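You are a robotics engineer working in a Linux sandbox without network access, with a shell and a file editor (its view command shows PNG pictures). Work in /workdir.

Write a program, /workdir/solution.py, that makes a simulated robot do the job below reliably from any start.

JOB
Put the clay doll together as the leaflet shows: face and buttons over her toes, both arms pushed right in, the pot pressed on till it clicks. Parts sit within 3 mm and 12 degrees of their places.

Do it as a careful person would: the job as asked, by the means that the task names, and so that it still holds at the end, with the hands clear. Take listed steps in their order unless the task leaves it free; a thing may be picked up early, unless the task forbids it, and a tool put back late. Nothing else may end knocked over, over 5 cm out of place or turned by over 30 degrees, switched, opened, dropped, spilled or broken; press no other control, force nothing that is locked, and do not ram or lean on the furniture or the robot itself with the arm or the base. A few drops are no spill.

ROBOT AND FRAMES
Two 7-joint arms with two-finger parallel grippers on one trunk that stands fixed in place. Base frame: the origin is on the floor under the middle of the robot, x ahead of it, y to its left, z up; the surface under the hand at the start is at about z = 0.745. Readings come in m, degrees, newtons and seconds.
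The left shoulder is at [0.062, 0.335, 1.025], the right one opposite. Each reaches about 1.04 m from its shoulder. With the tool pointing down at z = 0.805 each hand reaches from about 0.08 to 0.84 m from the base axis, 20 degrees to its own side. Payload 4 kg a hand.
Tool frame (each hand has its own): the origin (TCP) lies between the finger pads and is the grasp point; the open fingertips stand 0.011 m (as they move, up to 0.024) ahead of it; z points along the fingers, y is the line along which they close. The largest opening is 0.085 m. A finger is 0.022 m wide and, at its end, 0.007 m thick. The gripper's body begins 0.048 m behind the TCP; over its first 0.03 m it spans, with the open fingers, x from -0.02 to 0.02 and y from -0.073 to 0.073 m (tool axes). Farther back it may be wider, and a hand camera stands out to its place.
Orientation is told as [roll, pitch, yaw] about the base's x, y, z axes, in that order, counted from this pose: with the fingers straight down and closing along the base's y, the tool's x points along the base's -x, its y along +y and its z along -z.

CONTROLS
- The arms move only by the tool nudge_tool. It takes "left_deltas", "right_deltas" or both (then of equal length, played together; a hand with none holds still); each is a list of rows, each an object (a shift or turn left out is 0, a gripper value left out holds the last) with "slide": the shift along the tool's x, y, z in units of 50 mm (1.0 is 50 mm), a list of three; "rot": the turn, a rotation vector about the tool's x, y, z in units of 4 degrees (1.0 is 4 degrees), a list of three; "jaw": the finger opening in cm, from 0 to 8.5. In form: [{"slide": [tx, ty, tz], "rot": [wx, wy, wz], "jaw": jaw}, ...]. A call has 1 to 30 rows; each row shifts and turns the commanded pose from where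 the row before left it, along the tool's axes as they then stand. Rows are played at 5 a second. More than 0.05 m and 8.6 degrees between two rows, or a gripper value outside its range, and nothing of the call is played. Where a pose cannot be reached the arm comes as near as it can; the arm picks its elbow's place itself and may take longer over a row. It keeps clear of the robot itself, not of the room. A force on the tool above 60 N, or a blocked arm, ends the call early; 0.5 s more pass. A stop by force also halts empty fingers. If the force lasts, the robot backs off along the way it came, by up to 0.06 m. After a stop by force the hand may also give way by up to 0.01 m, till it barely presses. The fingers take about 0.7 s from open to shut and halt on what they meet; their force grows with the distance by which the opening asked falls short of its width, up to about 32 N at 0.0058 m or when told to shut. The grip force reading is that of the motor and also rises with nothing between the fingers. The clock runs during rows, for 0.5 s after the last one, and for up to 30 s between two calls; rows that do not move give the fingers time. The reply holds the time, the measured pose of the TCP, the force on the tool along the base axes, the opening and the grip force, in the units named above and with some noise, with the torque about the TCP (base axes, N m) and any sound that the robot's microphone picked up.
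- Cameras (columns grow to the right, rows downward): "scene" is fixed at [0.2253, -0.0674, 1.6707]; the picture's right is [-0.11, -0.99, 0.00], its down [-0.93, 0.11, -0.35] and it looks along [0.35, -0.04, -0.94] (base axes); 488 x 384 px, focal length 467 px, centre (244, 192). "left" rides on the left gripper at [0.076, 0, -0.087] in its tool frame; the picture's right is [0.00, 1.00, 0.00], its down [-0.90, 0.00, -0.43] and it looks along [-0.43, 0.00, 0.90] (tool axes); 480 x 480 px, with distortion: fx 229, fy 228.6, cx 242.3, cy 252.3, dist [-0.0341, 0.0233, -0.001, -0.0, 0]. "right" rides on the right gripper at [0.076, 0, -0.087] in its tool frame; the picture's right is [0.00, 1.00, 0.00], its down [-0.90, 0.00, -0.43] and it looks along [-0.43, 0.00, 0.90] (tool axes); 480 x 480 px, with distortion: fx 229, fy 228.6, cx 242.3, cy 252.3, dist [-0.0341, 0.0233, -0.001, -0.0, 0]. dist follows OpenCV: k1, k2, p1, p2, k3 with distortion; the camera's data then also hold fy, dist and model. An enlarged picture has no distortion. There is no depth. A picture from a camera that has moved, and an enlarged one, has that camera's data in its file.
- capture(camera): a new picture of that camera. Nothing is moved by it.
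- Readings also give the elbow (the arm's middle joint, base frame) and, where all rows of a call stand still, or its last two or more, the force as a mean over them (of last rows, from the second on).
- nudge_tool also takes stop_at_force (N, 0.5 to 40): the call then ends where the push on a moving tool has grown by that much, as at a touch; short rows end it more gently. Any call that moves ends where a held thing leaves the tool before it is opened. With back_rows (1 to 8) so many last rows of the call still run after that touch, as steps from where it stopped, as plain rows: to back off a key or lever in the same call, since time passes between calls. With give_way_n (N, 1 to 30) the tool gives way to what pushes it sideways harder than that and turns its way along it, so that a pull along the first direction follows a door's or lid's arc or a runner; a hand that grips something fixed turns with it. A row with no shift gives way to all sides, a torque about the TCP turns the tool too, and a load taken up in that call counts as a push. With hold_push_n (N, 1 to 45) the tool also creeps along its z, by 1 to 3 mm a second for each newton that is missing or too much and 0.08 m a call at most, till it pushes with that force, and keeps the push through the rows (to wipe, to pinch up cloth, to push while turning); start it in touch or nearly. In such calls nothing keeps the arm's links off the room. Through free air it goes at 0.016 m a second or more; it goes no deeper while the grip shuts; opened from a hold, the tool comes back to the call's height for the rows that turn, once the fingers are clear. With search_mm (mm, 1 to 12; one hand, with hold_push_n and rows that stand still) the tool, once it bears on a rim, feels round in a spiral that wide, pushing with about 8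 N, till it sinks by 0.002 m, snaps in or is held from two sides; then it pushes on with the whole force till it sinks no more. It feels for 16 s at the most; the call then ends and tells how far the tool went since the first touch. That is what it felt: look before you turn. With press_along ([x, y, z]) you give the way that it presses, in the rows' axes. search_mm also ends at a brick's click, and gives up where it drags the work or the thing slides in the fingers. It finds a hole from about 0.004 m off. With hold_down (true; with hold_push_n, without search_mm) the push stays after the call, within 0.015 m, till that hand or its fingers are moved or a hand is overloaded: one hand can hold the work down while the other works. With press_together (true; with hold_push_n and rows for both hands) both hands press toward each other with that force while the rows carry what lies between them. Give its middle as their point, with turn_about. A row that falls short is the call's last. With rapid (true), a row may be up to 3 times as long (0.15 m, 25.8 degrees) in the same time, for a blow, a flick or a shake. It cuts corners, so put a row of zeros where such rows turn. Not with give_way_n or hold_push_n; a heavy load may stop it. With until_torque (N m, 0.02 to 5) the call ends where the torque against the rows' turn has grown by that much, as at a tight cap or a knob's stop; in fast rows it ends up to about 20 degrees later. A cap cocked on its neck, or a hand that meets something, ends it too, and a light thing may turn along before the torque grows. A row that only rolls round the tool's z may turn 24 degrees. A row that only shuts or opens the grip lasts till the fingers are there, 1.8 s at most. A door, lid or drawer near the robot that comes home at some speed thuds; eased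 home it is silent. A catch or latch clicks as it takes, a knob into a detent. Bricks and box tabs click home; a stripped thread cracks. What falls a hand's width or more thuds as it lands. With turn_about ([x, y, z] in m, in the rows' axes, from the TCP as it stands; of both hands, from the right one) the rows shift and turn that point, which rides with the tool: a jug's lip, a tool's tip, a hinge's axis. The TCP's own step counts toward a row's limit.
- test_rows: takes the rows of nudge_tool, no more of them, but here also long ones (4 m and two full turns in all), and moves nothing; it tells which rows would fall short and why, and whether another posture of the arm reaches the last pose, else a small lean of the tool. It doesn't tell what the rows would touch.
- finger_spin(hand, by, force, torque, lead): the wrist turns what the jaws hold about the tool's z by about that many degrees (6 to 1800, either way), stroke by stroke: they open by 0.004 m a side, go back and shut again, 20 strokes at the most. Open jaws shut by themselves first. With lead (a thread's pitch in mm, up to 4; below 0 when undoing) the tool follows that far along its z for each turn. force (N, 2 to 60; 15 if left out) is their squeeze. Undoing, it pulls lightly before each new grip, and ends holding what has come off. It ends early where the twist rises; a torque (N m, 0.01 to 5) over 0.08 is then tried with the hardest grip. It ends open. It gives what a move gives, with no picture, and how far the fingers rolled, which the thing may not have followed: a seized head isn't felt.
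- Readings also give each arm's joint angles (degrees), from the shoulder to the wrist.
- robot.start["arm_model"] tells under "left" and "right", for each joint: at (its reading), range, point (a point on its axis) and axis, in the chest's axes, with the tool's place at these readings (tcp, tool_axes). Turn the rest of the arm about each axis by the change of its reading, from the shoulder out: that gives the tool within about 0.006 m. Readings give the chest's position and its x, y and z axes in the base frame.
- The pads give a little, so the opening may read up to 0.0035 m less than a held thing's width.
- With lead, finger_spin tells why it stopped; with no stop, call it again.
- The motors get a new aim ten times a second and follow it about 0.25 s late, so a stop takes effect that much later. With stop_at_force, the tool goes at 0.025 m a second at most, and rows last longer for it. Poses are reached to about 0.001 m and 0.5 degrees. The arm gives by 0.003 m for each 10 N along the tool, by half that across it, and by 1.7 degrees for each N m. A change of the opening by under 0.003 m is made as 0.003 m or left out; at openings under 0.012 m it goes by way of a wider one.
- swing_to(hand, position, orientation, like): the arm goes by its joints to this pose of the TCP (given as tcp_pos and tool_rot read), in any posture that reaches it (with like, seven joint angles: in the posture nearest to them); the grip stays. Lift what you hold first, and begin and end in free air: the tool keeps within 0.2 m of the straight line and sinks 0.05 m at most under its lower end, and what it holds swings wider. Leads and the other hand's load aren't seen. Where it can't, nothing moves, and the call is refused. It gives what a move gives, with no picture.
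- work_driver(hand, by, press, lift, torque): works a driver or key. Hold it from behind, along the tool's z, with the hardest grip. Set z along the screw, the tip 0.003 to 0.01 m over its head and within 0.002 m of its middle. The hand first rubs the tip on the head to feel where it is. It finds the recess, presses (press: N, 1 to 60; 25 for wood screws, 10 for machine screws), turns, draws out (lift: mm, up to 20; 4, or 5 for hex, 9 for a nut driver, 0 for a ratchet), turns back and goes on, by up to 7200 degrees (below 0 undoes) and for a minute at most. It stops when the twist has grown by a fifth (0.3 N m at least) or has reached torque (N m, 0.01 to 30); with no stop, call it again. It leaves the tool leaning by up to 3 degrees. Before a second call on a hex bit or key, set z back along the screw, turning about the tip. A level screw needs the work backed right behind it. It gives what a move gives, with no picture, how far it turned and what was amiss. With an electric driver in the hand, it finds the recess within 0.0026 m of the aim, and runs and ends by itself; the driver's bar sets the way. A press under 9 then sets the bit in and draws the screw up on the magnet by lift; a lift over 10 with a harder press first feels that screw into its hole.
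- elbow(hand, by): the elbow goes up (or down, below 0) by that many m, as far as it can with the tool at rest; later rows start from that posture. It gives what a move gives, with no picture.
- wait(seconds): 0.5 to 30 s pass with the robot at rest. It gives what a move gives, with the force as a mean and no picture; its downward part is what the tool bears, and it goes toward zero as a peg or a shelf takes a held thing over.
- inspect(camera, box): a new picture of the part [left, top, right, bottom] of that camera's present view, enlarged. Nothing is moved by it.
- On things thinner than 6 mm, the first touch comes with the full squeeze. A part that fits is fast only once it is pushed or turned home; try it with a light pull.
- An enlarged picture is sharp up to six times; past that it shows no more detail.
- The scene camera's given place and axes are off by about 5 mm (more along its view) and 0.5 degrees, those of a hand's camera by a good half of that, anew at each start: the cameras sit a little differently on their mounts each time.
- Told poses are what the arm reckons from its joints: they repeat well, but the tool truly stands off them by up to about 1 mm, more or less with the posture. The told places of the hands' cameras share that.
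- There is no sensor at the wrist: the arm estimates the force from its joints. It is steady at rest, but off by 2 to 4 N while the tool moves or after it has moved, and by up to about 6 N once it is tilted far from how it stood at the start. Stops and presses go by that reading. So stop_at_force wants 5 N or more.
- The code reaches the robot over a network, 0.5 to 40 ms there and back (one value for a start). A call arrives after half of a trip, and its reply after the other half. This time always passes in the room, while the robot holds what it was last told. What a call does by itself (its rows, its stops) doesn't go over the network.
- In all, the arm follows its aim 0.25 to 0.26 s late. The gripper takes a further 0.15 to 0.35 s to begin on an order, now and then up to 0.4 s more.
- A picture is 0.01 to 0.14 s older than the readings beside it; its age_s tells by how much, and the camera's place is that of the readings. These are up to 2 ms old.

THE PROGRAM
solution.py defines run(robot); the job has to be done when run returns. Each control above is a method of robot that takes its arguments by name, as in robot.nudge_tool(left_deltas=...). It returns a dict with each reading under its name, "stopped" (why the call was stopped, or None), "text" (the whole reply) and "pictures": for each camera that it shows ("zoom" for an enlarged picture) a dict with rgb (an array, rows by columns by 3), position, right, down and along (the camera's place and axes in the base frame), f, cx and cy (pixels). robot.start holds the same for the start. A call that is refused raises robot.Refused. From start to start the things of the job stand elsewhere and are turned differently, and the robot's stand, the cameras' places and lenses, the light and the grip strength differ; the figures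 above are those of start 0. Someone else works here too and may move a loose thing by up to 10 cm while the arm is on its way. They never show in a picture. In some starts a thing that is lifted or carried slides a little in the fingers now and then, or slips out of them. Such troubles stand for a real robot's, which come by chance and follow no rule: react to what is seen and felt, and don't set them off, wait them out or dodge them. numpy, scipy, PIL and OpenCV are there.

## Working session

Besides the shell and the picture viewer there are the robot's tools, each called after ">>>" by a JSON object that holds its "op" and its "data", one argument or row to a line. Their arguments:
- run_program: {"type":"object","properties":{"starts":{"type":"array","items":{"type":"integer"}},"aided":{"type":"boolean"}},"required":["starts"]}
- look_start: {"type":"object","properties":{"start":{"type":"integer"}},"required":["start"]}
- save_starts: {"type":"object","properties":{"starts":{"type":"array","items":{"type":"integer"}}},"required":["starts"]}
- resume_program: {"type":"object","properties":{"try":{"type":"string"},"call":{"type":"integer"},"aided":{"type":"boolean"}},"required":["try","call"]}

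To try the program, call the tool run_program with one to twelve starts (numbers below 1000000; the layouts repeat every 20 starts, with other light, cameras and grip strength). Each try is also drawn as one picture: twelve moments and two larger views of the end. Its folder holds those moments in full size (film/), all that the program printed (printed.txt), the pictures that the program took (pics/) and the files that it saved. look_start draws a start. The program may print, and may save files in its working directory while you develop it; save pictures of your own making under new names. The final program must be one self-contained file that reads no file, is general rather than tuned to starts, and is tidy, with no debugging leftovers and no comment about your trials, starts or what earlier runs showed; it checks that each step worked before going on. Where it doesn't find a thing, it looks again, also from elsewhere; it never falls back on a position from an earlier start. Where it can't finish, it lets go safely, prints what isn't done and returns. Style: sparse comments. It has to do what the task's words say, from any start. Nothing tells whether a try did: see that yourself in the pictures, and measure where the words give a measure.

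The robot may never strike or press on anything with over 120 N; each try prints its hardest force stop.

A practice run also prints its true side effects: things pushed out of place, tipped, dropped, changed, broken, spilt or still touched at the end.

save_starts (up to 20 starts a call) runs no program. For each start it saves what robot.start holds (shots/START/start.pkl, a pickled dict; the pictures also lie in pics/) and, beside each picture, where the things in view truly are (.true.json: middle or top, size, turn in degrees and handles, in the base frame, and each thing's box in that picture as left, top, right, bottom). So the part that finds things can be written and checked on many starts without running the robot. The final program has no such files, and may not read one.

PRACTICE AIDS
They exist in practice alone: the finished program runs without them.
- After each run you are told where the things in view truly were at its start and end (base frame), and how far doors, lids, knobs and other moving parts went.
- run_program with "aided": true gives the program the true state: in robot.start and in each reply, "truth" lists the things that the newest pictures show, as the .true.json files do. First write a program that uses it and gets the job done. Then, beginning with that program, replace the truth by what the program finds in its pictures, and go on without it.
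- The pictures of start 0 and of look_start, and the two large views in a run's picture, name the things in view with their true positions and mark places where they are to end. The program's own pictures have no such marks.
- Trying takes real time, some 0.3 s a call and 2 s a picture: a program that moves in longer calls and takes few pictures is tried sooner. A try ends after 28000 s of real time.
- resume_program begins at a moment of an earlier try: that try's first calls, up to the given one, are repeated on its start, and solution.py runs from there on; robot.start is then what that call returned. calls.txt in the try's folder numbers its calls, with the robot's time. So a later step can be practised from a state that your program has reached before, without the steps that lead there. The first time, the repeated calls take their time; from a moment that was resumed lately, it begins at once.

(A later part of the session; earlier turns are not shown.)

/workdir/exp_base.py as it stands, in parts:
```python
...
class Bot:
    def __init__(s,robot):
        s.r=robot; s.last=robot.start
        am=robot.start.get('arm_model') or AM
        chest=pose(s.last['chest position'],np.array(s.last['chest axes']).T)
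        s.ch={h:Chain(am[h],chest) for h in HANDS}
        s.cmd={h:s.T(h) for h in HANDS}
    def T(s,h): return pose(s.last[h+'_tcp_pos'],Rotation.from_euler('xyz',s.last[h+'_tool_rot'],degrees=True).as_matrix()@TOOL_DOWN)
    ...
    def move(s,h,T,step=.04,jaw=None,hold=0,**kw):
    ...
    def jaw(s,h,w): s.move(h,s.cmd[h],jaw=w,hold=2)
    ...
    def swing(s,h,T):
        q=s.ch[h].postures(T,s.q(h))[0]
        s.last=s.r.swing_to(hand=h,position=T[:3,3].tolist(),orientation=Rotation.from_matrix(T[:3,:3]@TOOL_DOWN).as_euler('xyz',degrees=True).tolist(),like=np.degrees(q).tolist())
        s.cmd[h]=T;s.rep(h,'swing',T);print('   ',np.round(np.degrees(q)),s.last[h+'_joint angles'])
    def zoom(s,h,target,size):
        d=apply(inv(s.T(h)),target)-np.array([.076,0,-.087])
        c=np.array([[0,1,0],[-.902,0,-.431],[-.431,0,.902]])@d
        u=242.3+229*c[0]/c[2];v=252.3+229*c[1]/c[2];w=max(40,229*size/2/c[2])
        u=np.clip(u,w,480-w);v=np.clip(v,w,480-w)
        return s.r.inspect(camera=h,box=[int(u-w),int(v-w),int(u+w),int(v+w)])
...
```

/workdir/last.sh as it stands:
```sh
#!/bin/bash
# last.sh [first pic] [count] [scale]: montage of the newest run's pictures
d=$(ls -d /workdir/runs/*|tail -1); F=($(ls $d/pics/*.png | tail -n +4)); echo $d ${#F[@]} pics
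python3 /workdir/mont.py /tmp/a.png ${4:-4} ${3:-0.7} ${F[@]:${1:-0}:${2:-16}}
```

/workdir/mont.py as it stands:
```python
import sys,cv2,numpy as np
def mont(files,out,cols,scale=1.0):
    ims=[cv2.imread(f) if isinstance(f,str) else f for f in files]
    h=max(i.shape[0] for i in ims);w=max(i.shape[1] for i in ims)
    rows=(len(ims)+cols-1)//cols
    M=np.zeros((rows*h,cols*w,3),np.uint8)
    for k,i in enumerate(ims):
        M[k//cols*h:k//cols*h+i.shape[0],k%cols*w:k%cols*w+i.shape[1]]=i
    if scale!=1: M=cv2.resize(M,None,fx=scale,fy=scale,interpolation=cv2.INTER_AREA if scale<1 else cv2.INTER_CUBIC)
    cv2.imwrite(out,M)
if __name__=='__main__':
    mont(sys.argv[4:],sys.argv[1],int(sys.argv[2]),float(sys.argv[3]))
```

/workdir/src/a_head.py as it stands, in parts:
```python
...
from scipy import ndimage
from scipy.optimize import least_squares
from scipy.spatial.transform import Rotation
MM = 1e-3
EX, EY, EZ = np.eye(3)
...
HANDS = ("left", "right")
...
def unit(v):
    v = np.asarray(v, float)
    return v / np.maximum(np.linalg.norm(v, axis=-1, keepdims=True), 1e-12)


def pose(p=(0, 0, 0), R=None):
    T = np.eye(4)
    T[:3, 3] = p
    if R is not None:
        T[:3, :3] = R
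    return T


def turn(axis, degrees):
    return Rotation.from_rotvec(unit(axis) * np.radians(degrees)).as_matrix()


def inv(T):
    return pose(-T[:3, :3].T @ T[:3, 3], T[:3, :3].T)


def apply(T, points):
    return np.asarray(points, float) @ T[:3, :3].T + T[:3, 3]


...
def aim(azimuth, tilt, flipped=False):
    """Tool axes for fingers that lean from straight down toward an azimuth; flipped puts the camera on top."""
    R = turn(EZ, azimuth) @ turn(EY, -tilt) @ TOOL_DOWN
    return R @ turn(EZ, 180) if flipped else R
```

View /tmp/a.png

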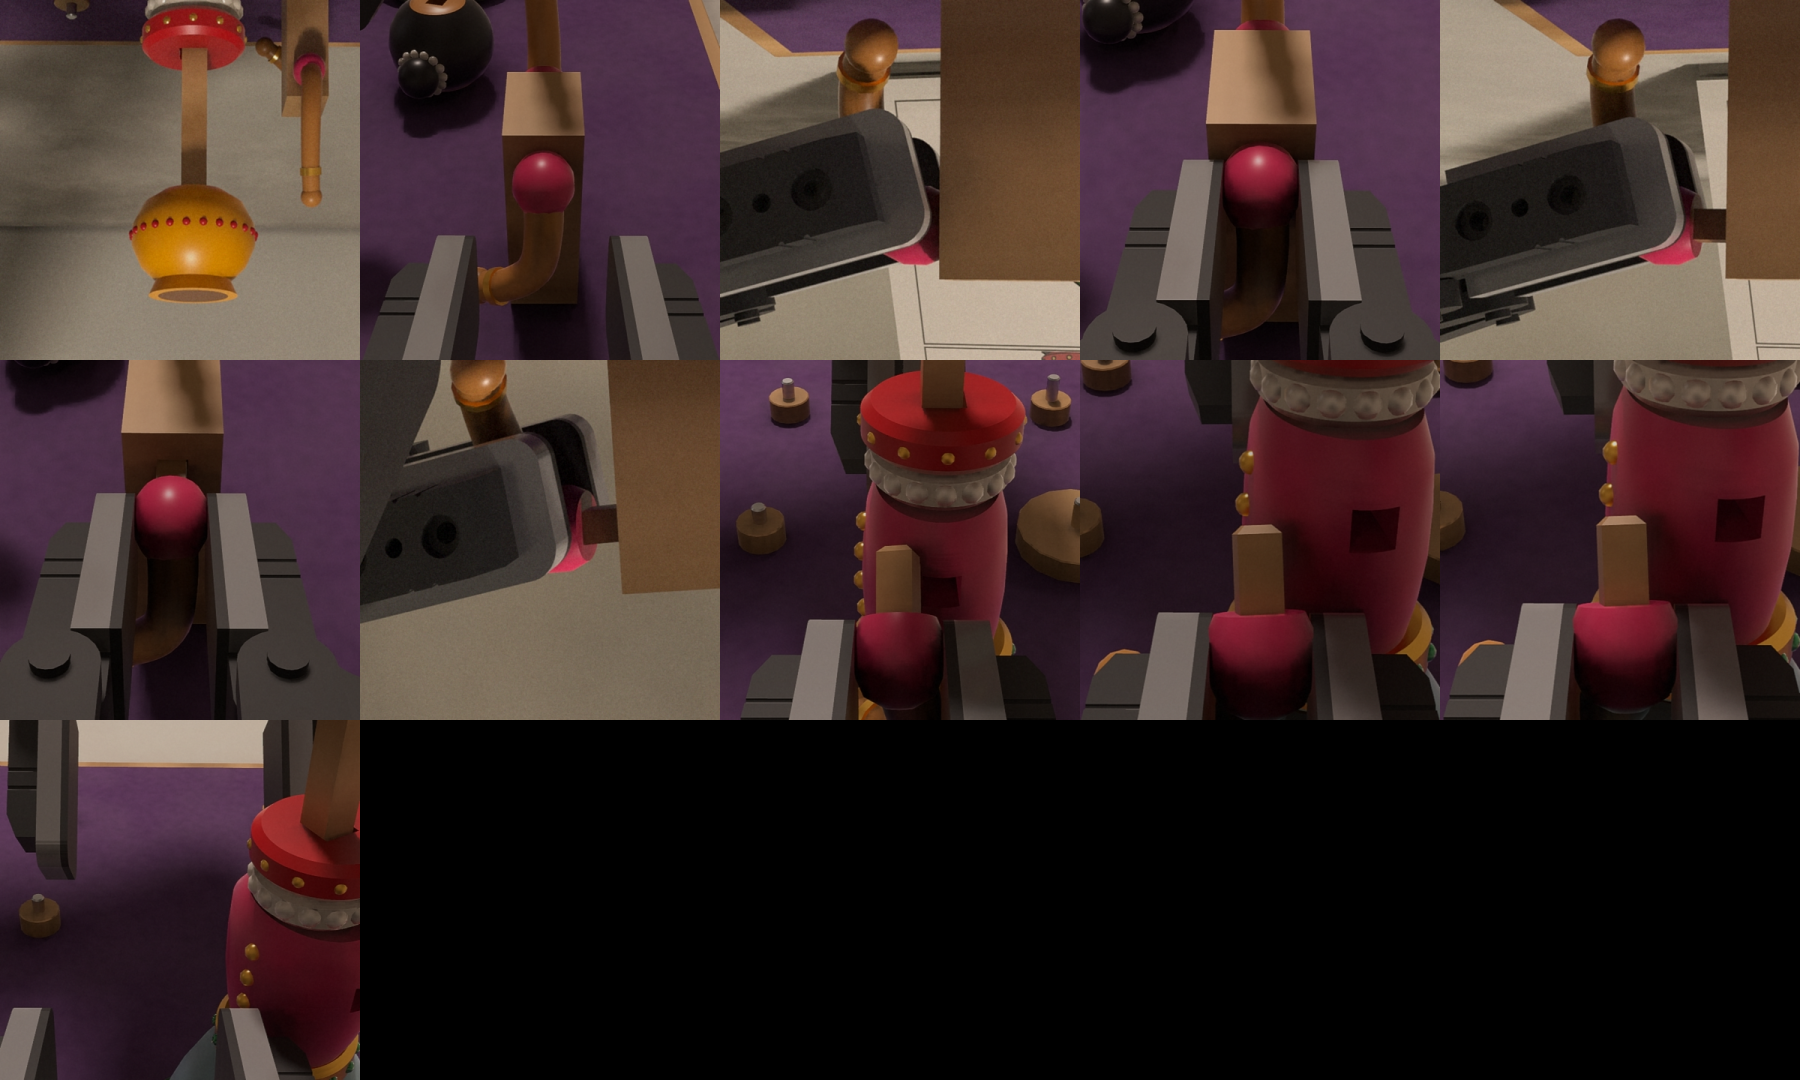

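```bash
cd /workdir; ls -ld --time-style=full-iso runs/* | cut -c30-
cat >> exp_base.py <<'E'
class Rec(Bot):
    n=0
    def save(s,h,r,tag):
        pic=r['pictures'].get('zoom') or r['pictures'][h]
        pickle.dump(dict(hand=h,pic=pic,T={k:s.T(k) for k in HANDS},w={k:s.last[k+'_opening'] for k in HANDS},truth=r.get('truth'),tag=tag),open(f'v{s.n:03d}.pkl','wb'));s.n+=1
    def z(s,h,p,size,tag): s.save(h,s.zoom(h,p,size),tag)
    def vp(s,target,R,dist,off=-.2):
        a=unit(np.array([-.431,0,.902])+off*np.array([-.902,0,-.431]))
        return pose(np.array(target)-R@a*dist-R@np.array([.076,0,-.087]),R)
    def go(s,h,T,swing=False):
        if swing:
            s.move(h,pose([.42,.3 if h=='left' else -.3,1.05],s.cmd[h][:3,:3]))
            s.swing(h,pose([.5,.2 if h=='left' else -.25,1.05],T[:3,:3]))
        else:
            A=s.cmd[h].copy();A[2,3]=max(A[2,3],.99);s.move(h,A)
        A=T.copy();A[2,3]=max(A[2,3],.99);s.move(h,A);s.move(h,T,hold=4)
E
cat > exp.py <<'E'
def run(robot):
    b=Rec(robot)
    tr={t['name']:t for t in robot.start['truth']}
    O=np.array(tr['doll plinth']['centre']);O[2]=.755
    P=lambda x,y,z:O+np.array([x,y,z])*MM
    H=np.array(tr['doll head']['centre']);K=np.array(tr['doll pot']['centre'])
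    for h,y in(('left',.3),('right',-.45)):
        b.move(h,pose([.33,y,1.0],aim(0,0)),hold=4)
        for w in(.085,.04,.015):
            b.jaw(h,w)
            b.save(h,robot.inspect(camera=h,box={.085:[110,200,374,464],.04:[170,240,314,384],.015:[190,255,294,359]}[w]),'fingers')
        b.jaw(h,.085)
    for az,t,sw in((0,0,0),(25,50,0),(-90,50,1)):
        R=aim(az,t)
        b.go('left',b.vp(P(0,165,25),R,.21),sw);b.save('left',robot.capture(camera='left'),'wide')
        for n,q in dict(skirt=P(50,125,33),bodice=P(50,205,24),necklace=P(-55,125,12),belt=P(-55,205,12)).items(): b.z('left',q,.085 if n=='skirt' else .05,n)
        b.z('left',P(0,0,70),.2,'plinth')
    b.move('left',pose([.45,.35,1.05],R))
    for az,t,sw in((0,0,0),(0,48,0),(-35,35,0),(85,45,1),(125,30,0)):
        R=aim(az,t)
        b.go('right',b.vp(P(35,-170,50),R,.21),sw);b.save('right',robot.capture(camera='right'),'wide')
        b.z('right',P(50,-195,60),.12,'arms');b.z('right',H,.06,'head');b.z('right',K,.05,'pot')
        if az in(0,125): b.z('right',P(-55,-205,12),.05,'pad')
        b.z('right',P(0,0,70),.2,'plinth')
E
cat src/a_head.py src/b_kin.py exp_base.py exp.py | sed 's/^        print(f"{r\[.time.\]/        if gap(M,T)[0]>.004 or r["stopped"]: print(f"{r['"'time'"']/' > solution.py
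```

```text
 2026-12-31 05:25:14.455722206 +0000 runs/002_start1
 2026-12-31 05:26:38.667725284 +0000 runs/003_start2
 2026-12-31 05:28:52.367730171 +0000 runs/004_start14
 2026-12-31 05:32:44.151738642 +0000 runs/005_start14
 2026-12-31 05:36:41.167747305 +0000 runs/006_start14
 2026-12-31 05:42:01.907759028 +0000 runs/007_start14
 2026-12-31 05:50:18.903777193 +0000 runs/008_start14
```

>>> {"op": "run_program", "data": {
  "starts": [11],
  "aided": true
}}

```text
start 11: the program crashed; ended at 60 s after 71 calls; force stops 0; side effects: none; picture: runs/009_start11/film.png
truly, at the start (base frame, m): doll skirt middle [0.628, 0.09, 0.788], turned -90.0 degrees; doll belt middle [0.523, 0.17, 0.767], turned -90.0 degrees; doll bodice middle [0.628, 0.17, 0.779], turned -90.0 degrees; doll necklace middle [0.523, 0.09, 0.766], turned -90.0 degrees; doll head middle [0.561, -0.165, 0.772], turned 143.0 degrees; head pad middle [0.523, -0.24, 0.766], turned -90.0 degrees; raised arm middle [0.628, -0.214, 0.83], turned -90.0 degrees; lowered arm middle [0.62, -0.253, 0.789], turned -90.0 degrees; doll pot middle [0.664, -0.094, 0.767], turned 144.0 degrees; doll plinth middle [0.578, -0.035, 0.835], turned -90.0 degrees; doll board middle [0.578, -0.035, 0.778], turned -90.0 degrees; orange t-shirt middle [0.721, 0.405, 0.777], its own corners (two of the hem, then the upper outer ends) [[0.642, 0.4, 0.746], [0.714, 0.408, 0.746], [0.77, 0.306, 0.746], [0.666, 0.482, 0.746]], the middle of its top edge [0.805, 0.382, 0.75], 20% lying open; doll leaflet middle [0.839, 0.039, 0.878], turned -91.0 degrees
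truly, at the end (base frame, m): doll skirt middle [0.628, 0.09, 0.788], turned -90.0 degrees; doll belt middle [0.523, 0.17, 0.767], turned -90.0 degrees; doll bodice middle [0.628, 0.17, 0.779], turned -90.0 degrees; doll necklace middle [0.523, 0.09, 0.766], turned -90.0 degrees; doll head middle [0.561, -0.165, 0.772], turned 143.0 degrees; head pad middle [0.523, -0.24, 0.766], turned -90.0 degrees; raised arm middle [0.628, -0.214, 0.83], turned -90.0 degrees; lowered arm middle [0.62, -0.253, 0.789], turned -90.0 degrees; doll pot middle [0.664, -0.094, 0.767], turned 144.0 degrees; doll plinth middle [0.578, -0.035, 0.835], turned -90.0 degrees; doll board middle [0.578, -0.035, 0.778], turned -90.0 degrees; doll leaflet middle [0.839, 0.039, 0.878], turned -91.0 degrees; orange t-shirt middle [0.721, 0.405, 0.777], its own corners (two of the hem, then the upper outer ends) [[0.642, 0.4, 0.746], [0.714, 0.408, 0.746], [0.77, 0.306, 0.746], [0.666, 0.482, 0.746]], the middle of its top edge [0.805, 0.382, 0.75], 20% lying open
    [-16.  25.  -3.  94. 132. -80. 121.] [-15.5, 25.2, -2.5, 94.5, 131.9, -79.8, 120.7]
Traceback (most recent call last):
  File "solution.py", line 227, in run
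    b.z('right',P(0,0,70),.2,'plinth')
    ~~~^^^^^^^^^^^^^^^^^^^^^^^^^^^^^^^
  File "solution.py", line 193, in z
    def z(s,h,p,size,tag): s.save(h,s.zoom(h,p,size),tag)
                                    ~~~~~~^^^^^^^^^^
  File "solution.py", line 183, in zoom
    return s.r.inspect(camera=h,box=[int(u-w),int(v-w),int(u+w),int(v+w)])
           ~~~~~~~~~~~^^^^^^^^^^^^^^^^^^^^^^^^^^^^^^^^^^^^^^^^^^^^^^^^^^^^
Refused: -51 is not a number from 0 to 480
```

```bash
cd /workdir; ./last.sh 0 60 0.36 11; ls runs/009*/ | head -8
```

```text
/workdir/runs/009_start11 40 pics
calls.txt
film
film.png
pics
printed.txt
solution.py
v000.pkl
v001.pkl
```

View /tmp/a.png

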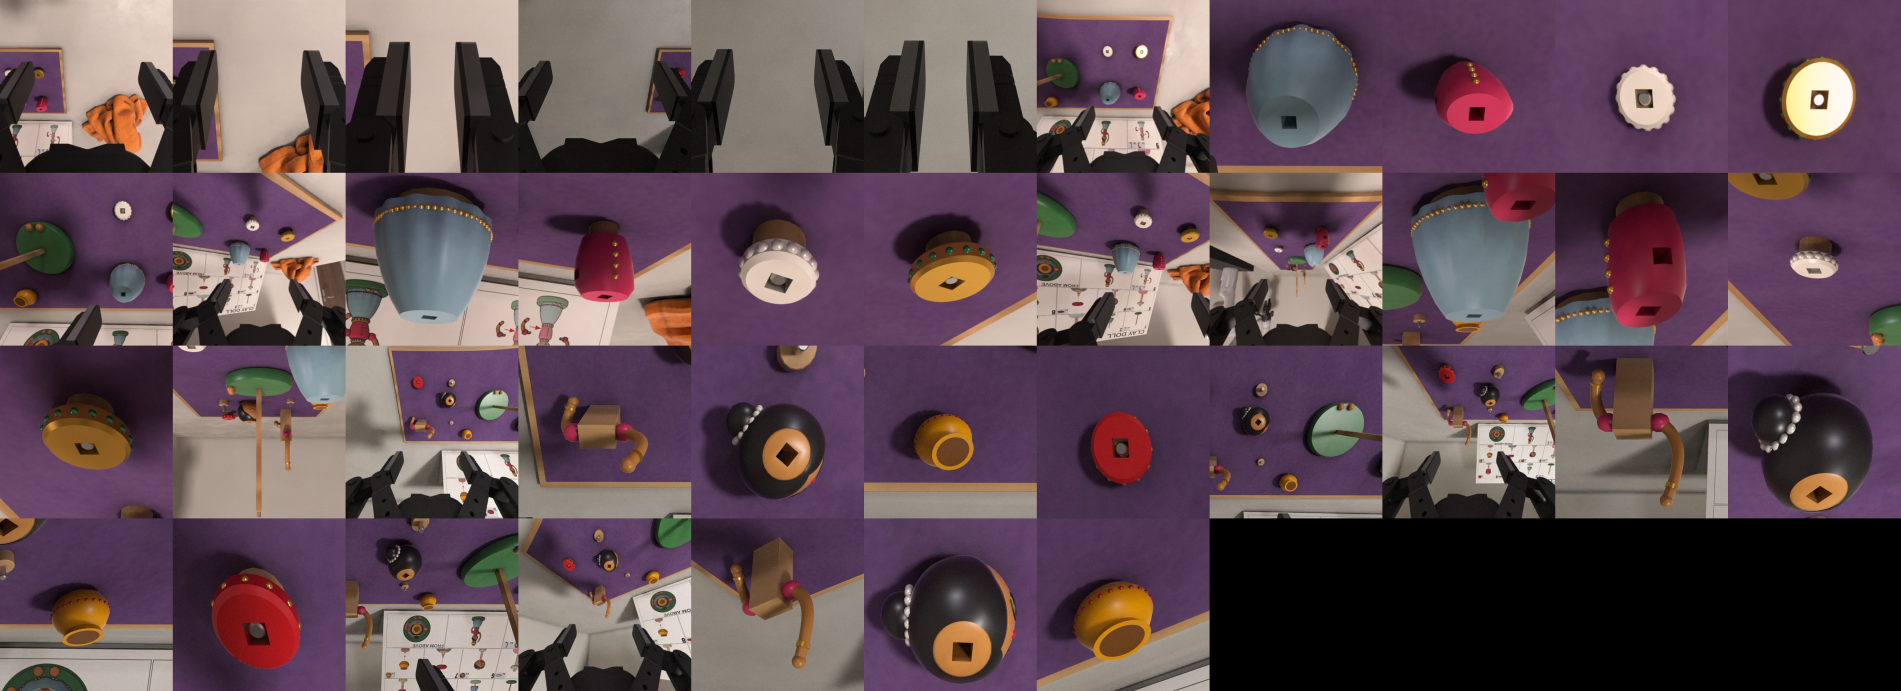

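```bash
cd /workdir; sed -i 's|w=max(40,229\*size/2/c\[2\])|w=min(235,max(40,229*size/2/c[2]))|' exp_base.py
cat src/a_head.py src/b_kin.py exp_base.py exp.py | sed 's/^        print(f"{r\[.time.\]/        if gap(M,T)[0]>.004 or r["stopped"]: print(f"{r['"'time'"']/' > solution.py
cat > src/c_mesh.py <<'E'

# ---------------------------------------------------------------- shapes

class Mesh:
    """Coloured quads, built from grids of points in mm."""

    def __init__(self, *pieces):
        vertices, quads, colours, count = [], [], [], 0
        for grid, colour in pieces:
            index = count + np.arange(grid[..., 0].size).reshape(grid.shape[:2])
            nxt = np.roll(index, -1, 1)
            quads.append(np.stack([index[:-1], nxt[:-1], nxt[1:], index[1:]], -1).reshape(-1, 4))
            rows = [colour] * (len(grid) - 1) if isinstance(colour, str) else colour
            colours.append(np.repeat([list(COLOURS).index(c) for c in rows], grid.shape[1]))
            vertices.append(grid.reshape(-1, 3) * MM)
            count += index.size
        self.vertices, self.quads, self.colours = np.vstack(vertices), np.vstack(quads), np.concatenate(colours)
        corners = self.vertices[self.quads]
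        cross = np.cross(corners[:, 2] - corners[:, 0], corners[:, 3] - corners[:, 1])
        self.areas, self.normals, self.middles = np.linalg.norm(cross, axis=1) / 2, unit(cross), corners.mean(1)
        self.centre = (self.vertices.min(0) + self.vertices.max(0)) / 2
        self.radius = np.linalg.norm(self.vertices - self.centre, axis=1).max()

        sides = np.stack([self.quads, np.roll(self.quads, -1, 1)], -1).reshape(-1, 2)
        keys = sides.min(1) * count + sides.max(1)
        first = np.unique(keys, return_index=True)[1]
        last = len(keys) - 1 - np.unique(keys[::-1], return_index=True)[1]
        self.edges, self.flanks = sides[first], np.stack([first, last], 1) // 4
        a, b = self.flanks.T
        self.sharp = (a == b) | ((self.normals[a] * self.normals[b]).sum(1) < 0.6) | (self.colours[a] != self.colours[b])

    def scatter(self, count):
        """Points spread over the surface, and the quads they lie on."""
        rng = np.random.default_rng(0)
        faces = np.searchsorted(np.cumsum(self.areas), (np.arange(count) + 0.5) / count * self.areas.sum())
        u, v = rng.random((2, count, 1))
        c = self.vertices[self.quads[faces]]
        return (c[:, 0] * (1 - u) + c[:, 1] * u) * (1 - v) + (c[:, 3] * (1 - u) + c[:, 2] * u) * v, faces

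    def hides(self, eye, points, slack=0.5 * MM):
        """Which of the points this mesh hides from the eye."""
        hidden = np.zeros(len(points), bool)
        rays = points - eye
        near = np.linalg.norm(np.cross(unit(rays), self.centre - eye), axis=1) < self.radius
        quads = self.quads[((eye - self.middles) * self.normals).sum(1) > 0]
        corners = self.vertices[np.vstack([quads[:, :3], quads[:, [0, 2, 3]]])] - eye
        corners = corners[np.abs(np.linalg.det(corners)) > 1e-13]
        if near.any() and len(corners):
            a, b, c = (rays[near] @ m for m in np.linalg.inv(corners).transpose(2, 1, 0))
            limit = 1 + slack / np.linalg.norm(rays[near], axis=1, keepdims=True)
            hidden[near] = ((a > 0) & (b > 0) & (c > 0) & (a + b + c > limit)).any(1)
        return hidden


def lathe(profile, n=40):
    """Rings of (radius, height) about z; a radius below 0 is the half width of a square ring."""
    a = np.arange(n) * 2 * np.pi / n + np.pi / 4
    ring = np.stack([np.cos(a), np.sin(a), 0 * a], 1)
    square = ring / np.abs(ring).max(1, keepdims=True)
    return np.array([(ring * r if r >= 0 else square * -r) + z * EZ for r, z in profile])


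def ball(centre, radii, n=10):
    a = np.linspace(0, np.pi, n // 2 + 1)
    return lathe(zip(np.sin(a), -np.cos(a)), n) * radii + centre


def block(low, high):
    low, high = np.array(low, float), np.array(high, float)
    return lathe([(0, -1), (-1, -1), (-1, 1), (0, 1)], 4) * (high - low) / 2 + (high + low) / 2


def beads(count, ring, height, radius, colour):
    return [(ball(turn(EZ, 360 * k / count) @ [0, ring, height], radius, 8), colour) for k in range(count)]


def smooth(knots, count):
    return CubicSpline(np.linspace(0, 1, len(knots)), np.array(knots, float))(np.linspace(0, 1, count))


def tube(line, radii, n=16):
    ahead = unit(np.gradient(line, axis=0))
    u = unit(EX - ahead * ahead[:, :1])
    a = np.arange(n)[:, None] * 2 * np.pi / n
    return line[:, None] + np.array(radii)[:, None, None] * (u[:, None] * np.cos(a) + np.cross(ahead, u)[:, None] * np.sin(a))

E
sed -i 's/^from scipy.optimize import least_squares/from scipy.interpolate import CubicSpline\nfrom scipy.optimize import least_squares/' src/a_head.py
cat > shapes_t.py <<'E'
# numbers written as F(value) are tuned offline by tune.py

def make_plinth():
    disc = lathe([(0, 0), (F(40), 0), (40, F(12)), (F(38), 14), (0, 14)], 48)
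    half, tip = F(3.0), F(2.0)
    rod = lathe([(-half, 14), (-half, F(151)), (-F(2.3), 152), (tip, 152), (tip, F(159)), (F(1.3), 160), (0, 160)], 16)
    toe, size = np.array([F(-32), F(7.5), F(15)]), [F(5.5), F(5), F(4)]
    return Mesh((disc, "green"), (rod, "wood"), *[(ball(toe * [1, s, 1], size, 16), "skin") for s in (-1, 1)])


def make_skirt():
    wall = smooth([(F(27.5), 0), (F(27.3), 10), (F(25.8), 20), (F(23.3), 30), (F(19.3), 40), (F(13.6), 50)], 13)
    grid = lathe([(-HOLE, 50), (-HOLE, 0), *wall, (-HOLE, 50)], 48)
    return Mesh((grid, ["dark"] + ["blue"] * 14))


def make_ring(radius, bevel, height, colour, *trim):
    wall = [(radius - bevel, 0), (radius, bevel), (radius, height - bevel), (radius - bevel, height)]
    return Mesh((lathe([(-HOLE, height), (-HOLE, 0), *wall, (-HOLE, height)]), ["dark"] + [colour] * 5), *trim)


def make_belt():
    return make_ring(F(14.5), F(1.4), 8, "gold")


def make_necklace():
    return make_ring(F(11), F(1.4), 7, "white")


def make_pad():
    return make_ring(F(12), F(1.4), 7, "red")


def make_bodice():
    wall = [*smooth([(F(13.5), 0), (F(15.7), 9), (F(16.7), 18), (F(17), F(27))], 8), (F(13), 32)]
    grid = lathe([(-HOLE, 32), (-HOLE, 0), *wall, (-HOLE, 32)])
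    grid[2:-1, :, 0] *= F(0.706)
    out, height, half = F(16.6), F(22), F(3.2)
    sockets = [(lathe([(-half, out), (0, out + 1)], 4) @ turn(EX, a).T + height * EZ, "dark") for a in (-90, 90)]
    first, pitch, low, high, size = F(6), F(6), F(10.6), F(12), F(1.5)
    buttons = [(ball((-x, 0, first + pitch * k), size), "gold") for k, x in enumerate((low, F(11.4), F(11.8), high))]
    return Mesh((grid, ["dark"] + ["crimson"] * 10), *sockets, *buttons)


def make_head():
    radius, tall = F(18.5), F(19.6)
    flat = np.arccos(17 / tall)
    a = np.linspace(np.pi - flat, flat, 15)
    skull = lathe([(-HOLE, 34), (-HOLE, 0), *zip(radius * np.sin(a), 17 + tall * np.cos(a)), (-HOLE, 34)])
    ring = lathe([(1, 0)], 48)[0]
    hairline = smooth([F(45), F(62), F(80), F(100), F(120), F(130), F(132)], 25)
    a = np.linspace(np.radians(hairline[np.rint(np.arccos(-ring[:, 0]) / np.pi * 24).astype(int)]), flat, 12)[..., None]
    hair = F(19) * np.sin(a) * ring + (17 + F(19.7) * np.cos(a)) * EZ
    bun, pearls, spread, size = (F(21.5), 0, F(20)), np.array([F(18.5), 0, F(20)]), F(7.5), F(1.7)
    return Mesh((skull, ["dark"] + ["skin"] * 16), (hair, "black"), (ball(bun, F(7.3), 20), "black"),
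                *[(ball(pearls + turn(EX, 30 * k) @ EY * spread, size, 8), "white") for k in range(12)])


def make_pot():
    belly = smooth([(F(8), 0), (F(12.8), 5), (F(14.7), 11), (F(13), 17), (F(8.5), F(21))], 11)
    profile = [(0, 8), (2.2, 8), (2.2, 0), *belly, (F(10.5), 25), (F(8.3), 25), (0, 25)]
    return Mesh((lathe(profile), ["dark"] * 2 + ["ochre"] * 13 + ["skin"]))


def make_arm(side, knots, shoulder, wrist, hand):
    line = smooth(knots, 14)
    radius, out = F(7), F(5)
    a = np.linspace(np.arccos(out / radius), np.pi, 11)
    along = turn(EX, -90 * side).T
    sleeve = lathe([(0, 0), *zip(radius * np.sin(a), out - radius * np.cos(a))], 24) @ along
    peg = lathe([(0, -PEG), (-2.3, -PEG), (-3, 1 - PEG), (-3, 0)], 4) @ along
    return Mesh((sleeve, "crimson"), (peg, "wood"), (tube(line, np.linspace(shoulder, wrist, 14)), "skin"),
                (ball(line[-1], hand, 16), "skin"))


def make_raised():
    return make_arm(1, [(0, 7, F(0)), (0, F(18.5), 15), (0, F(20), 35), (0, F(11), F(57))], F(4.6), F(3.4), F(4.5))


def make_lowered():
    return make_arm(-1, [(F(0), -7, F(0)), (F(-1), F(-14), -10), (F(-7), F(-15), -21), (F(-18), F(-10), F(-29))], F(4.6), F(3.4), F(4.5))


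def make_stand():
    x, y = F(8), F(12)
    return Mesh((block((-x, -y, 0), (x, y, F(57))), "wood"))


def make_finger():
    """Origin: the middle of the pad's tip edge; y points out of the grip."""
    half, corner, long = F(11), F(3.5), F(37.5)
    a = np.radians(np.linspace(0, 90, 5))
    arc = np.stack([half - corner + corner * np.cos(a), 0 * a, corner * (np.sin(a) - 1) + F(0.0)], 1)
    outline = np.vstack([[half, 0, -long], arc])
    outline = np.vstack([outline * [-1, 1, 1], outline[::-1]]) + F(0.0) * EY
    middle = 0 * outline + outline.mean(0)
    thick = F(7) * EY
    return Mesh((np.array([middle, outline, outline + thick, middle + thick]), "black"))
E
cat > src/e_vision.py <<'E'

# ---------------------------------------------------------------- vision

def camera_pose(picture):
    axes = np.stack([picture["right"], picture["down"], picture["along"]], 1)
    return pose(picture["position"], Rotation.from_matrix(axes).as_matrix())


def lookup(image, xy):
    """Interpolated values of an image at points (..., 2); 0 outside of it."""
    flat = np.asarray(xy, np.float32).reshape(-1, 2)
    padded = np.resize(flat, (-(-len(flat) // 1024), 1024, 2))
    values = cv2.remap(image, padded, None, cv2.INTER_LINEAR).reshape(padded.size // 2, -1)[:len(flat)]
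    return values.reshape(xy.shape[:-1] + image.shape[2:])


class View:
    """An undistorted picture with its camera's pose."""

    def __init__(self, picture, T=None, hand=None):
        self.hand = hand
        self.T = camera_pose(picture) if T is None else T
        self.f, self.c = picture["f"], np.array([picture["cx"], picture["cy"]]) - 0.5
        self.rgb = np.ascontiguousarray(picture["rgb"], np.uint8)
        if picture.get("dist") is not None:
            K = np.array([[self.f, 0, self.c[0]], [0, self.f, self.c[1]], [0, 0, 1]])
            lens = K * [1, picture["fy"] / self.f, 1]
            self.rgb = cv2.undistort(self.rgb, lens, np.array(picture["dist"], float), None, K)
        self.size = np.array(self.rgb.shape[1::-1])
        self.screens = []
        tone = np.sqrt(cv2.GaussianBlur(self.rgb.astype(np.float32), (0, 0), 1.0) + 6)
        gx, gy = cv2.Scharr(tone, -1, 1, 0) / 32, cv2.Scharr(tone, -1, 0, 1) / 32
        self.grain = np.dstack([(gx * gx - gy * gy).sum(2), 2 * (gx * gy).sum(2)])

    def project(self, points):
        p = (points - self.T[:3, 3]) @ self.T[:3, :3]
        return self.f * p[..., :2] / np.maximum(p[..., 2:], 1e-3) + self.c

    def rays(self, pixels):
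        d = (np.asarray(pixels, float) - self.c) / self.f
        return unit(np.concatenate([d, np.ones_like(d[..., :1])], -1) @ self.T[:3, :3].T)

    def on_level(self, pixels, z):
        d = self.rays(pixels)
        return self.T[:3, 3] + d * (z - self.T[2, 3]) / np.minimum(d[..., 2:], -1e-3)

    def inside(self, pixels, border=4):
        return ((pixels > border) & (pixels < self.size - 1 - border)).all(-1)

    def hidden(self, points, things=()):
        hidden = np.zeros(len(points), bool)
        for mesh, T in [*things, *self.screens]:
            back = inv(T)
            hidden[~hidden] = mesh.hides(apply(back, self.T[:3, 3]), apply(back, points[~hidden]))
        return hidden

    def edginess(self, pixels, normals):
        """How steeply the picture changes along the normals, and not across them."""
        g = lookup(self.grain, pixels)
        nx, ny = normals[..., 0], normals[..., 1]
        along = g[..., 0] * (nx * nx - ny * ny) + g[..., 1] * 2 * nx * ny
        return np.sqrt(np.maximum(0, 3 * along - 2 * np.hypot(g[..., 0], g[..., 1])))

    def outline(self, mesh, T, others=(), count=320):
        """Visible points on a mesh's outlines and creases: their edges, places on those, and picture normals."""
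        eye = apply(inv(T), self.T[:3, 3])
        facing = (((eye - mesh.middles) * mesh.normals).sum(1) > 0)[mesh.flanks]
        edges = np.flatnonzero((facing[:, 0] != facing[:, 1]) | (mesh.sharp & facing[:, 0]))
        ends = self.project(apply(T, mesh.vertices))[mesh.edges[edges]]
        lengths = np.minimum(np.linalg.norm(ends[:, 1] - ends[:, 0], axis=1), 3000)
        marks = np.arange(1, lengths.sum(), 2.5)
        k = np.searchsorted(np.cumsum(lengths), marks).clip(0, len(lengths) - 1)
        share = (1 - (np.cumsum(lengths)[k] - marks) / lengths[k])[:, None]
        keep = np.flatnonzero(self.inside(self.project(apply(T, edge_points(mesh, edges[k], share)))))
        keep = keep[::max(1, len(keep) // count)]
        k, share = k[keep], share[keep]
        normals = unit(ends[k, 1] - ends[k, 0])[:, ::-1] * [-1, 1] * np.where(facing[edges[k], :1], 1, -1)
        points = apply(T, edge_points(mesh, edges[k], share)) + 0.08 * MM * normals @ self.T[:3, :2].T
        seen = ~self.hidden(points, [(mesh, T), *others])
        return edges[k][seen], share[seen], normals[seen]

    def match(self, pixels, normals, reach):
        """Where an outline lies in the picture: first shifted as a whole, then point by point."""
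        if reach > 3:
            steps = np.linspace(-reach, reach, 2 * int(min(reach / 1.4, 22)) + 1)
            shifts = np.stack(np.meshgrid(steps, steps), -1).reshape(-1, 1, 2)
            e = self.edginess(pixels[::2] + shifts, normals[::2])
            score = (e / (e + 0.15)).mean(1) * (1 - 0.15 * (shifts[:, 0] ** 2).sum(1) / reach ** 2)
            pixels = pixels + shifts[score.argmax()]
        width = np.clip(reach / 2, 1.2, 4)
        offsets = np.arange(-20, 21) * 0.4
        line = pixels[:, None] + offsets[:, None] * normals[:, None]
        along = normals[:, None, ::-1] * [-1, 1]
        e = sum(self.edginess(line + t * along, normals[:, None]) for t in (-1.5, 0, 1.5)) / 3
        before, middle, after = e[:, :-2], e[:, 1:-1], e[:, 2:]
        strength = ((middle >= before) & (middle > after)) * middle ** 2 / (middle ** 2 + 0.1 ** 2)
        best = np.arange(len(e)), (strength * np.exp(-0.5 * (offsets[1:-1] / width) ** 2)).argmax(1)
        fine = 0.2 * (before[best] - after[best]) / np.minimum(before[best] + after[best] - 2 * middle[best], -1e-9)
        offset = offsets[1:-1][best[1]] + fine.clip(-0.2, 0.2)
        return pixels + offset[:, None] * normals, strength[best] * (np.abs(offset) < 2.5 * width)


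def edge_points(mesh, edges, share):
    ends = mesh.vertices[mesh.edges[edges]]
    return ends[:, 0] * (1 - share) + ends[:, 1] * share

E
```

```text
(no output)
```

>>> {"op": "run_program", "data": {
  "starts": [15,16],
  "aided": true
}}

```text
start 15: the program ran to its end; ended at 79 s after 89 calls; force stops 0; side effects: none; picture: runs/010_start15/film.png
truly, at the start (base frame, m): doll skirt middle [0.578, 0.14, 0.788], turned -90.0 degrees; doll belt middle [0.473, 0.22, 0.767], turned -90.0 degrees; doll bodice middle [0.578, 0.22, 0.779], turned -90.0 degrees; doll necklace middle [0.473, 0.14, 0.766], turned -90.0 degrees; doll head middle [0.435, -0.1, 0.772], turned -55.0 degrees; head pad middle [0.473, -0.19, 0.766], turned -90.0 degrees; raised arm middle [0.578, -0.164, 0.83], turned -90.0 degrees; lowered arm middle [0.57, -0.203, 0.789], turned -90.0 degrees; doll pot middle [0.536, -0.107, 0.767], turned -34.0 degrees; doll plinth middle [0.528, 0.015, 0.835], turned -90.0 degrees; doll board middle [0.528, 0.015, 0.778], turned -90.0 degrees; doll leaflet middle [0.803, 0.069, 0.878], turned -94.0 degrees
truly, at the end (base frame, m): doll skirt middle [0.578, 0.14, 0.788], turned -90.0 degrees; doll belt middle [0.473, 0.22, 0.767], turned -90.0 degrees; doll bodice middle [0.578, 0.22, 0.779], turned -90.0 degrees; doll necklace middle [0.473, 0.14, 0.766], turned -90.0 degrees; doll head middle [0.435, -0.1, 0.772], turned -55.0 degrees; head pad middle [0.473, -0.19, 0.766], turned -90.0 degrees; raised arm middle [0.578, -0.164, 0.83], turned -90.0 degrees; lowered arm middle [0.57, -0.203, 0.789], turned -90.0 degrees; doll pot middle [0.536, -0.107, 0.767], turned -34.0 degrees; doll plinth middle [0.528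, 0.015, 0.835], turned -90.0 degrees; doll board middle [0.528, 0.015, 0.778], turned -90.0 degrees; doll leaflet middle [0.803, 0.069, 0.878], turned -94.0 degrees; orange t-shirt middle [0.671, 0.454, 0.777], its own corners (two of the hem, then the upper outer ends) [[0.592, 0.45, 0.746], [0.664, 0.458, 0.746], [0.72, 0.356, 0.746], [0.616, 0.531, 0.746]], the middle of its top edge [0.755, 0.432, 0.75], 20% lying open
    [-26.  27. -18.  94. 137. -75. 116.] [-25.3, 26.5, -17.1, 93.8, 137.1, -75.6, 116.1]
    [-41.  27. -34.  94. -32.  71. -73.] [-39.9, 26.1, -31.5, 93.8, -33.3, 71.6, -71.2]

start 16: the program ran to its end; ended at 79 s after 89 calls; force stops 0; side effects: none; picture: runs/010_start16/film.png
truly, at the start (base frame, m): doll skirt middle [0.528, -0.01, 0.788], turned -90.0 degrees; doll belt middle [0.423, 0.07, 0.767], turned -90.0 degrees; doll bodice middle [0.528, 0.07, 0.779], turned -90.0 degrees; doll necklace middle [0.423, -0.01, 0.766], turned -90.0 degrees; doll head middle [0.444, -0.268, 0.773], turned -127.0 degrees; head pad middle [0.423, -0.34, 0.766], turned -90.0 degrees; raised arm middle [0.528, -0.314, 0.83], turned -90.0 degrees; lowered arm middle [0.52, -0.353, 0.789], turned -90.0 degrees; doll pot middle [0.592, -0.244, 0.767], turned -46.0 degrees; doll plinth middle [0.478, -0.135, 0.835], turned -90.0 degrees; doll board middle [0.478, -0.135, 0.778], turned -90.0 degrees; doll leaflet middle [0.749, -0.099, 0.878], turned -96.0 degrees; orange t-shirt middle [0.621, 0.305, 0.777], its own corners (two of the hem, then the upper outer ends) [[0.542, 0.3, 0.746], [0.614, 0.308, 0.746], [0.67, 0.206, 0.746], [0.566, 0.382, 0.746]], the middle of its top edge [0.705, 0.282, 0.75], 20% lying open
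truly, at the end (base frame, m): doll skirt middle [0.528, -0.01, 0.788], turned -90.0 degrees; doll belt middle [0.423, 0.07, 0.767], turned -90.0 degrees; doll bodice middle [0.528, 0.07, 0.779], turned -90.0 degrees; doll necklace middle [0.423, -0.01, 0.766], turned -90.0 degrees; doll head middle [0.444, -0.268, 0.773], turned -127.0 degrees; head pad middle [0.423, -0.34, 0.766], turned -90.0 degrees; raised arm middle [0.528, -0.314, 0.83], turned -90.0 degrees; lowered arm middle [0.52, -0.353, 0.789], turned -90.0 degrees; doll pot middle [0.592, -0.244, 0.767], turned -46.0 degrees; doll plinth middle [0.478, -0.135, 0.835], turned -90.0 degrees; doll board middle [0.478, -0.135, 0.778], turned -90.0 degrees; orange t-shirt middle [0.621, 0.305, 0.777], its own corners (two of the hem, then the upper outer ends) [[0.542, 0.3, 0.746], [0.614, 0.308, 0.746], [0.67, 0.206, 0.746], [0.566, 0.382, 0.746]], the middle of its top edge [0.705, 0.282, 0.75], 20% lying open; doll leaflet middle [0.749, -0.099, 0.878], turned -96.0 degrees
    [-13.  25.   2.  95. -49.  81. -58.] [-12.6, 25.4, 2.0, 94.4, -49.6, 81.6, -57.9]
55 r move [ 0.4427 -0.305   0.99  ] err [11.3 -0.2 -0.3] 6.0 F [1.5, 0.7, 0.4] jaw 0.0852 0.0  {'right hand out of reach, approached as far as the arm can': "row 6 (row 6: the arm can't take that pose from this posture; short by 0.012 m and 6.0 degrees)"}
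58 r move [ 0.4427 -0.305   0.9011] err [ 9.5 -0.2 60.8] 6.2 F [0.8, -0.7, 0.1] jaw 0.0852 0.1  {'right hand out of reach, approached as far as the arm can': 'row 2 (row 2: joint 4 at its end (1 is at the shoulder); short by 0.031 m and 0.0 degrees)'}
60 r move [ 0.4427 -0.305   0.99  ] err [19.4  0.2 59.8] 6.3 F [1.3, -0.4, 0.0] jaw 0.0852 0.1  
61 r move [ 0.4746 -0.2781  0.99  ] err [19.2  0.1 55.8] 6.5 F [1.4, 0.9, 0.7] jaw 0.0852 0.1  
63 r move [ 0.4746 -0.2781  0.9145] err [10.7  0.1 57.1] 6.5 F [3.2, 0.7, -0.4] jaw 0.0852 0.1  
64 r move [ 0.42 -0.3   1.05] err [25.9  0.5 62. ] 6.4 F [2.9, 1.0, -1.3] jaw 0.0852 0.1  
    [-13.  23.   8.  95. -47.  82. -60.] [-13.0, 22.8, 7.5, 94.6, -46.5, 81.7, -59.6]
```

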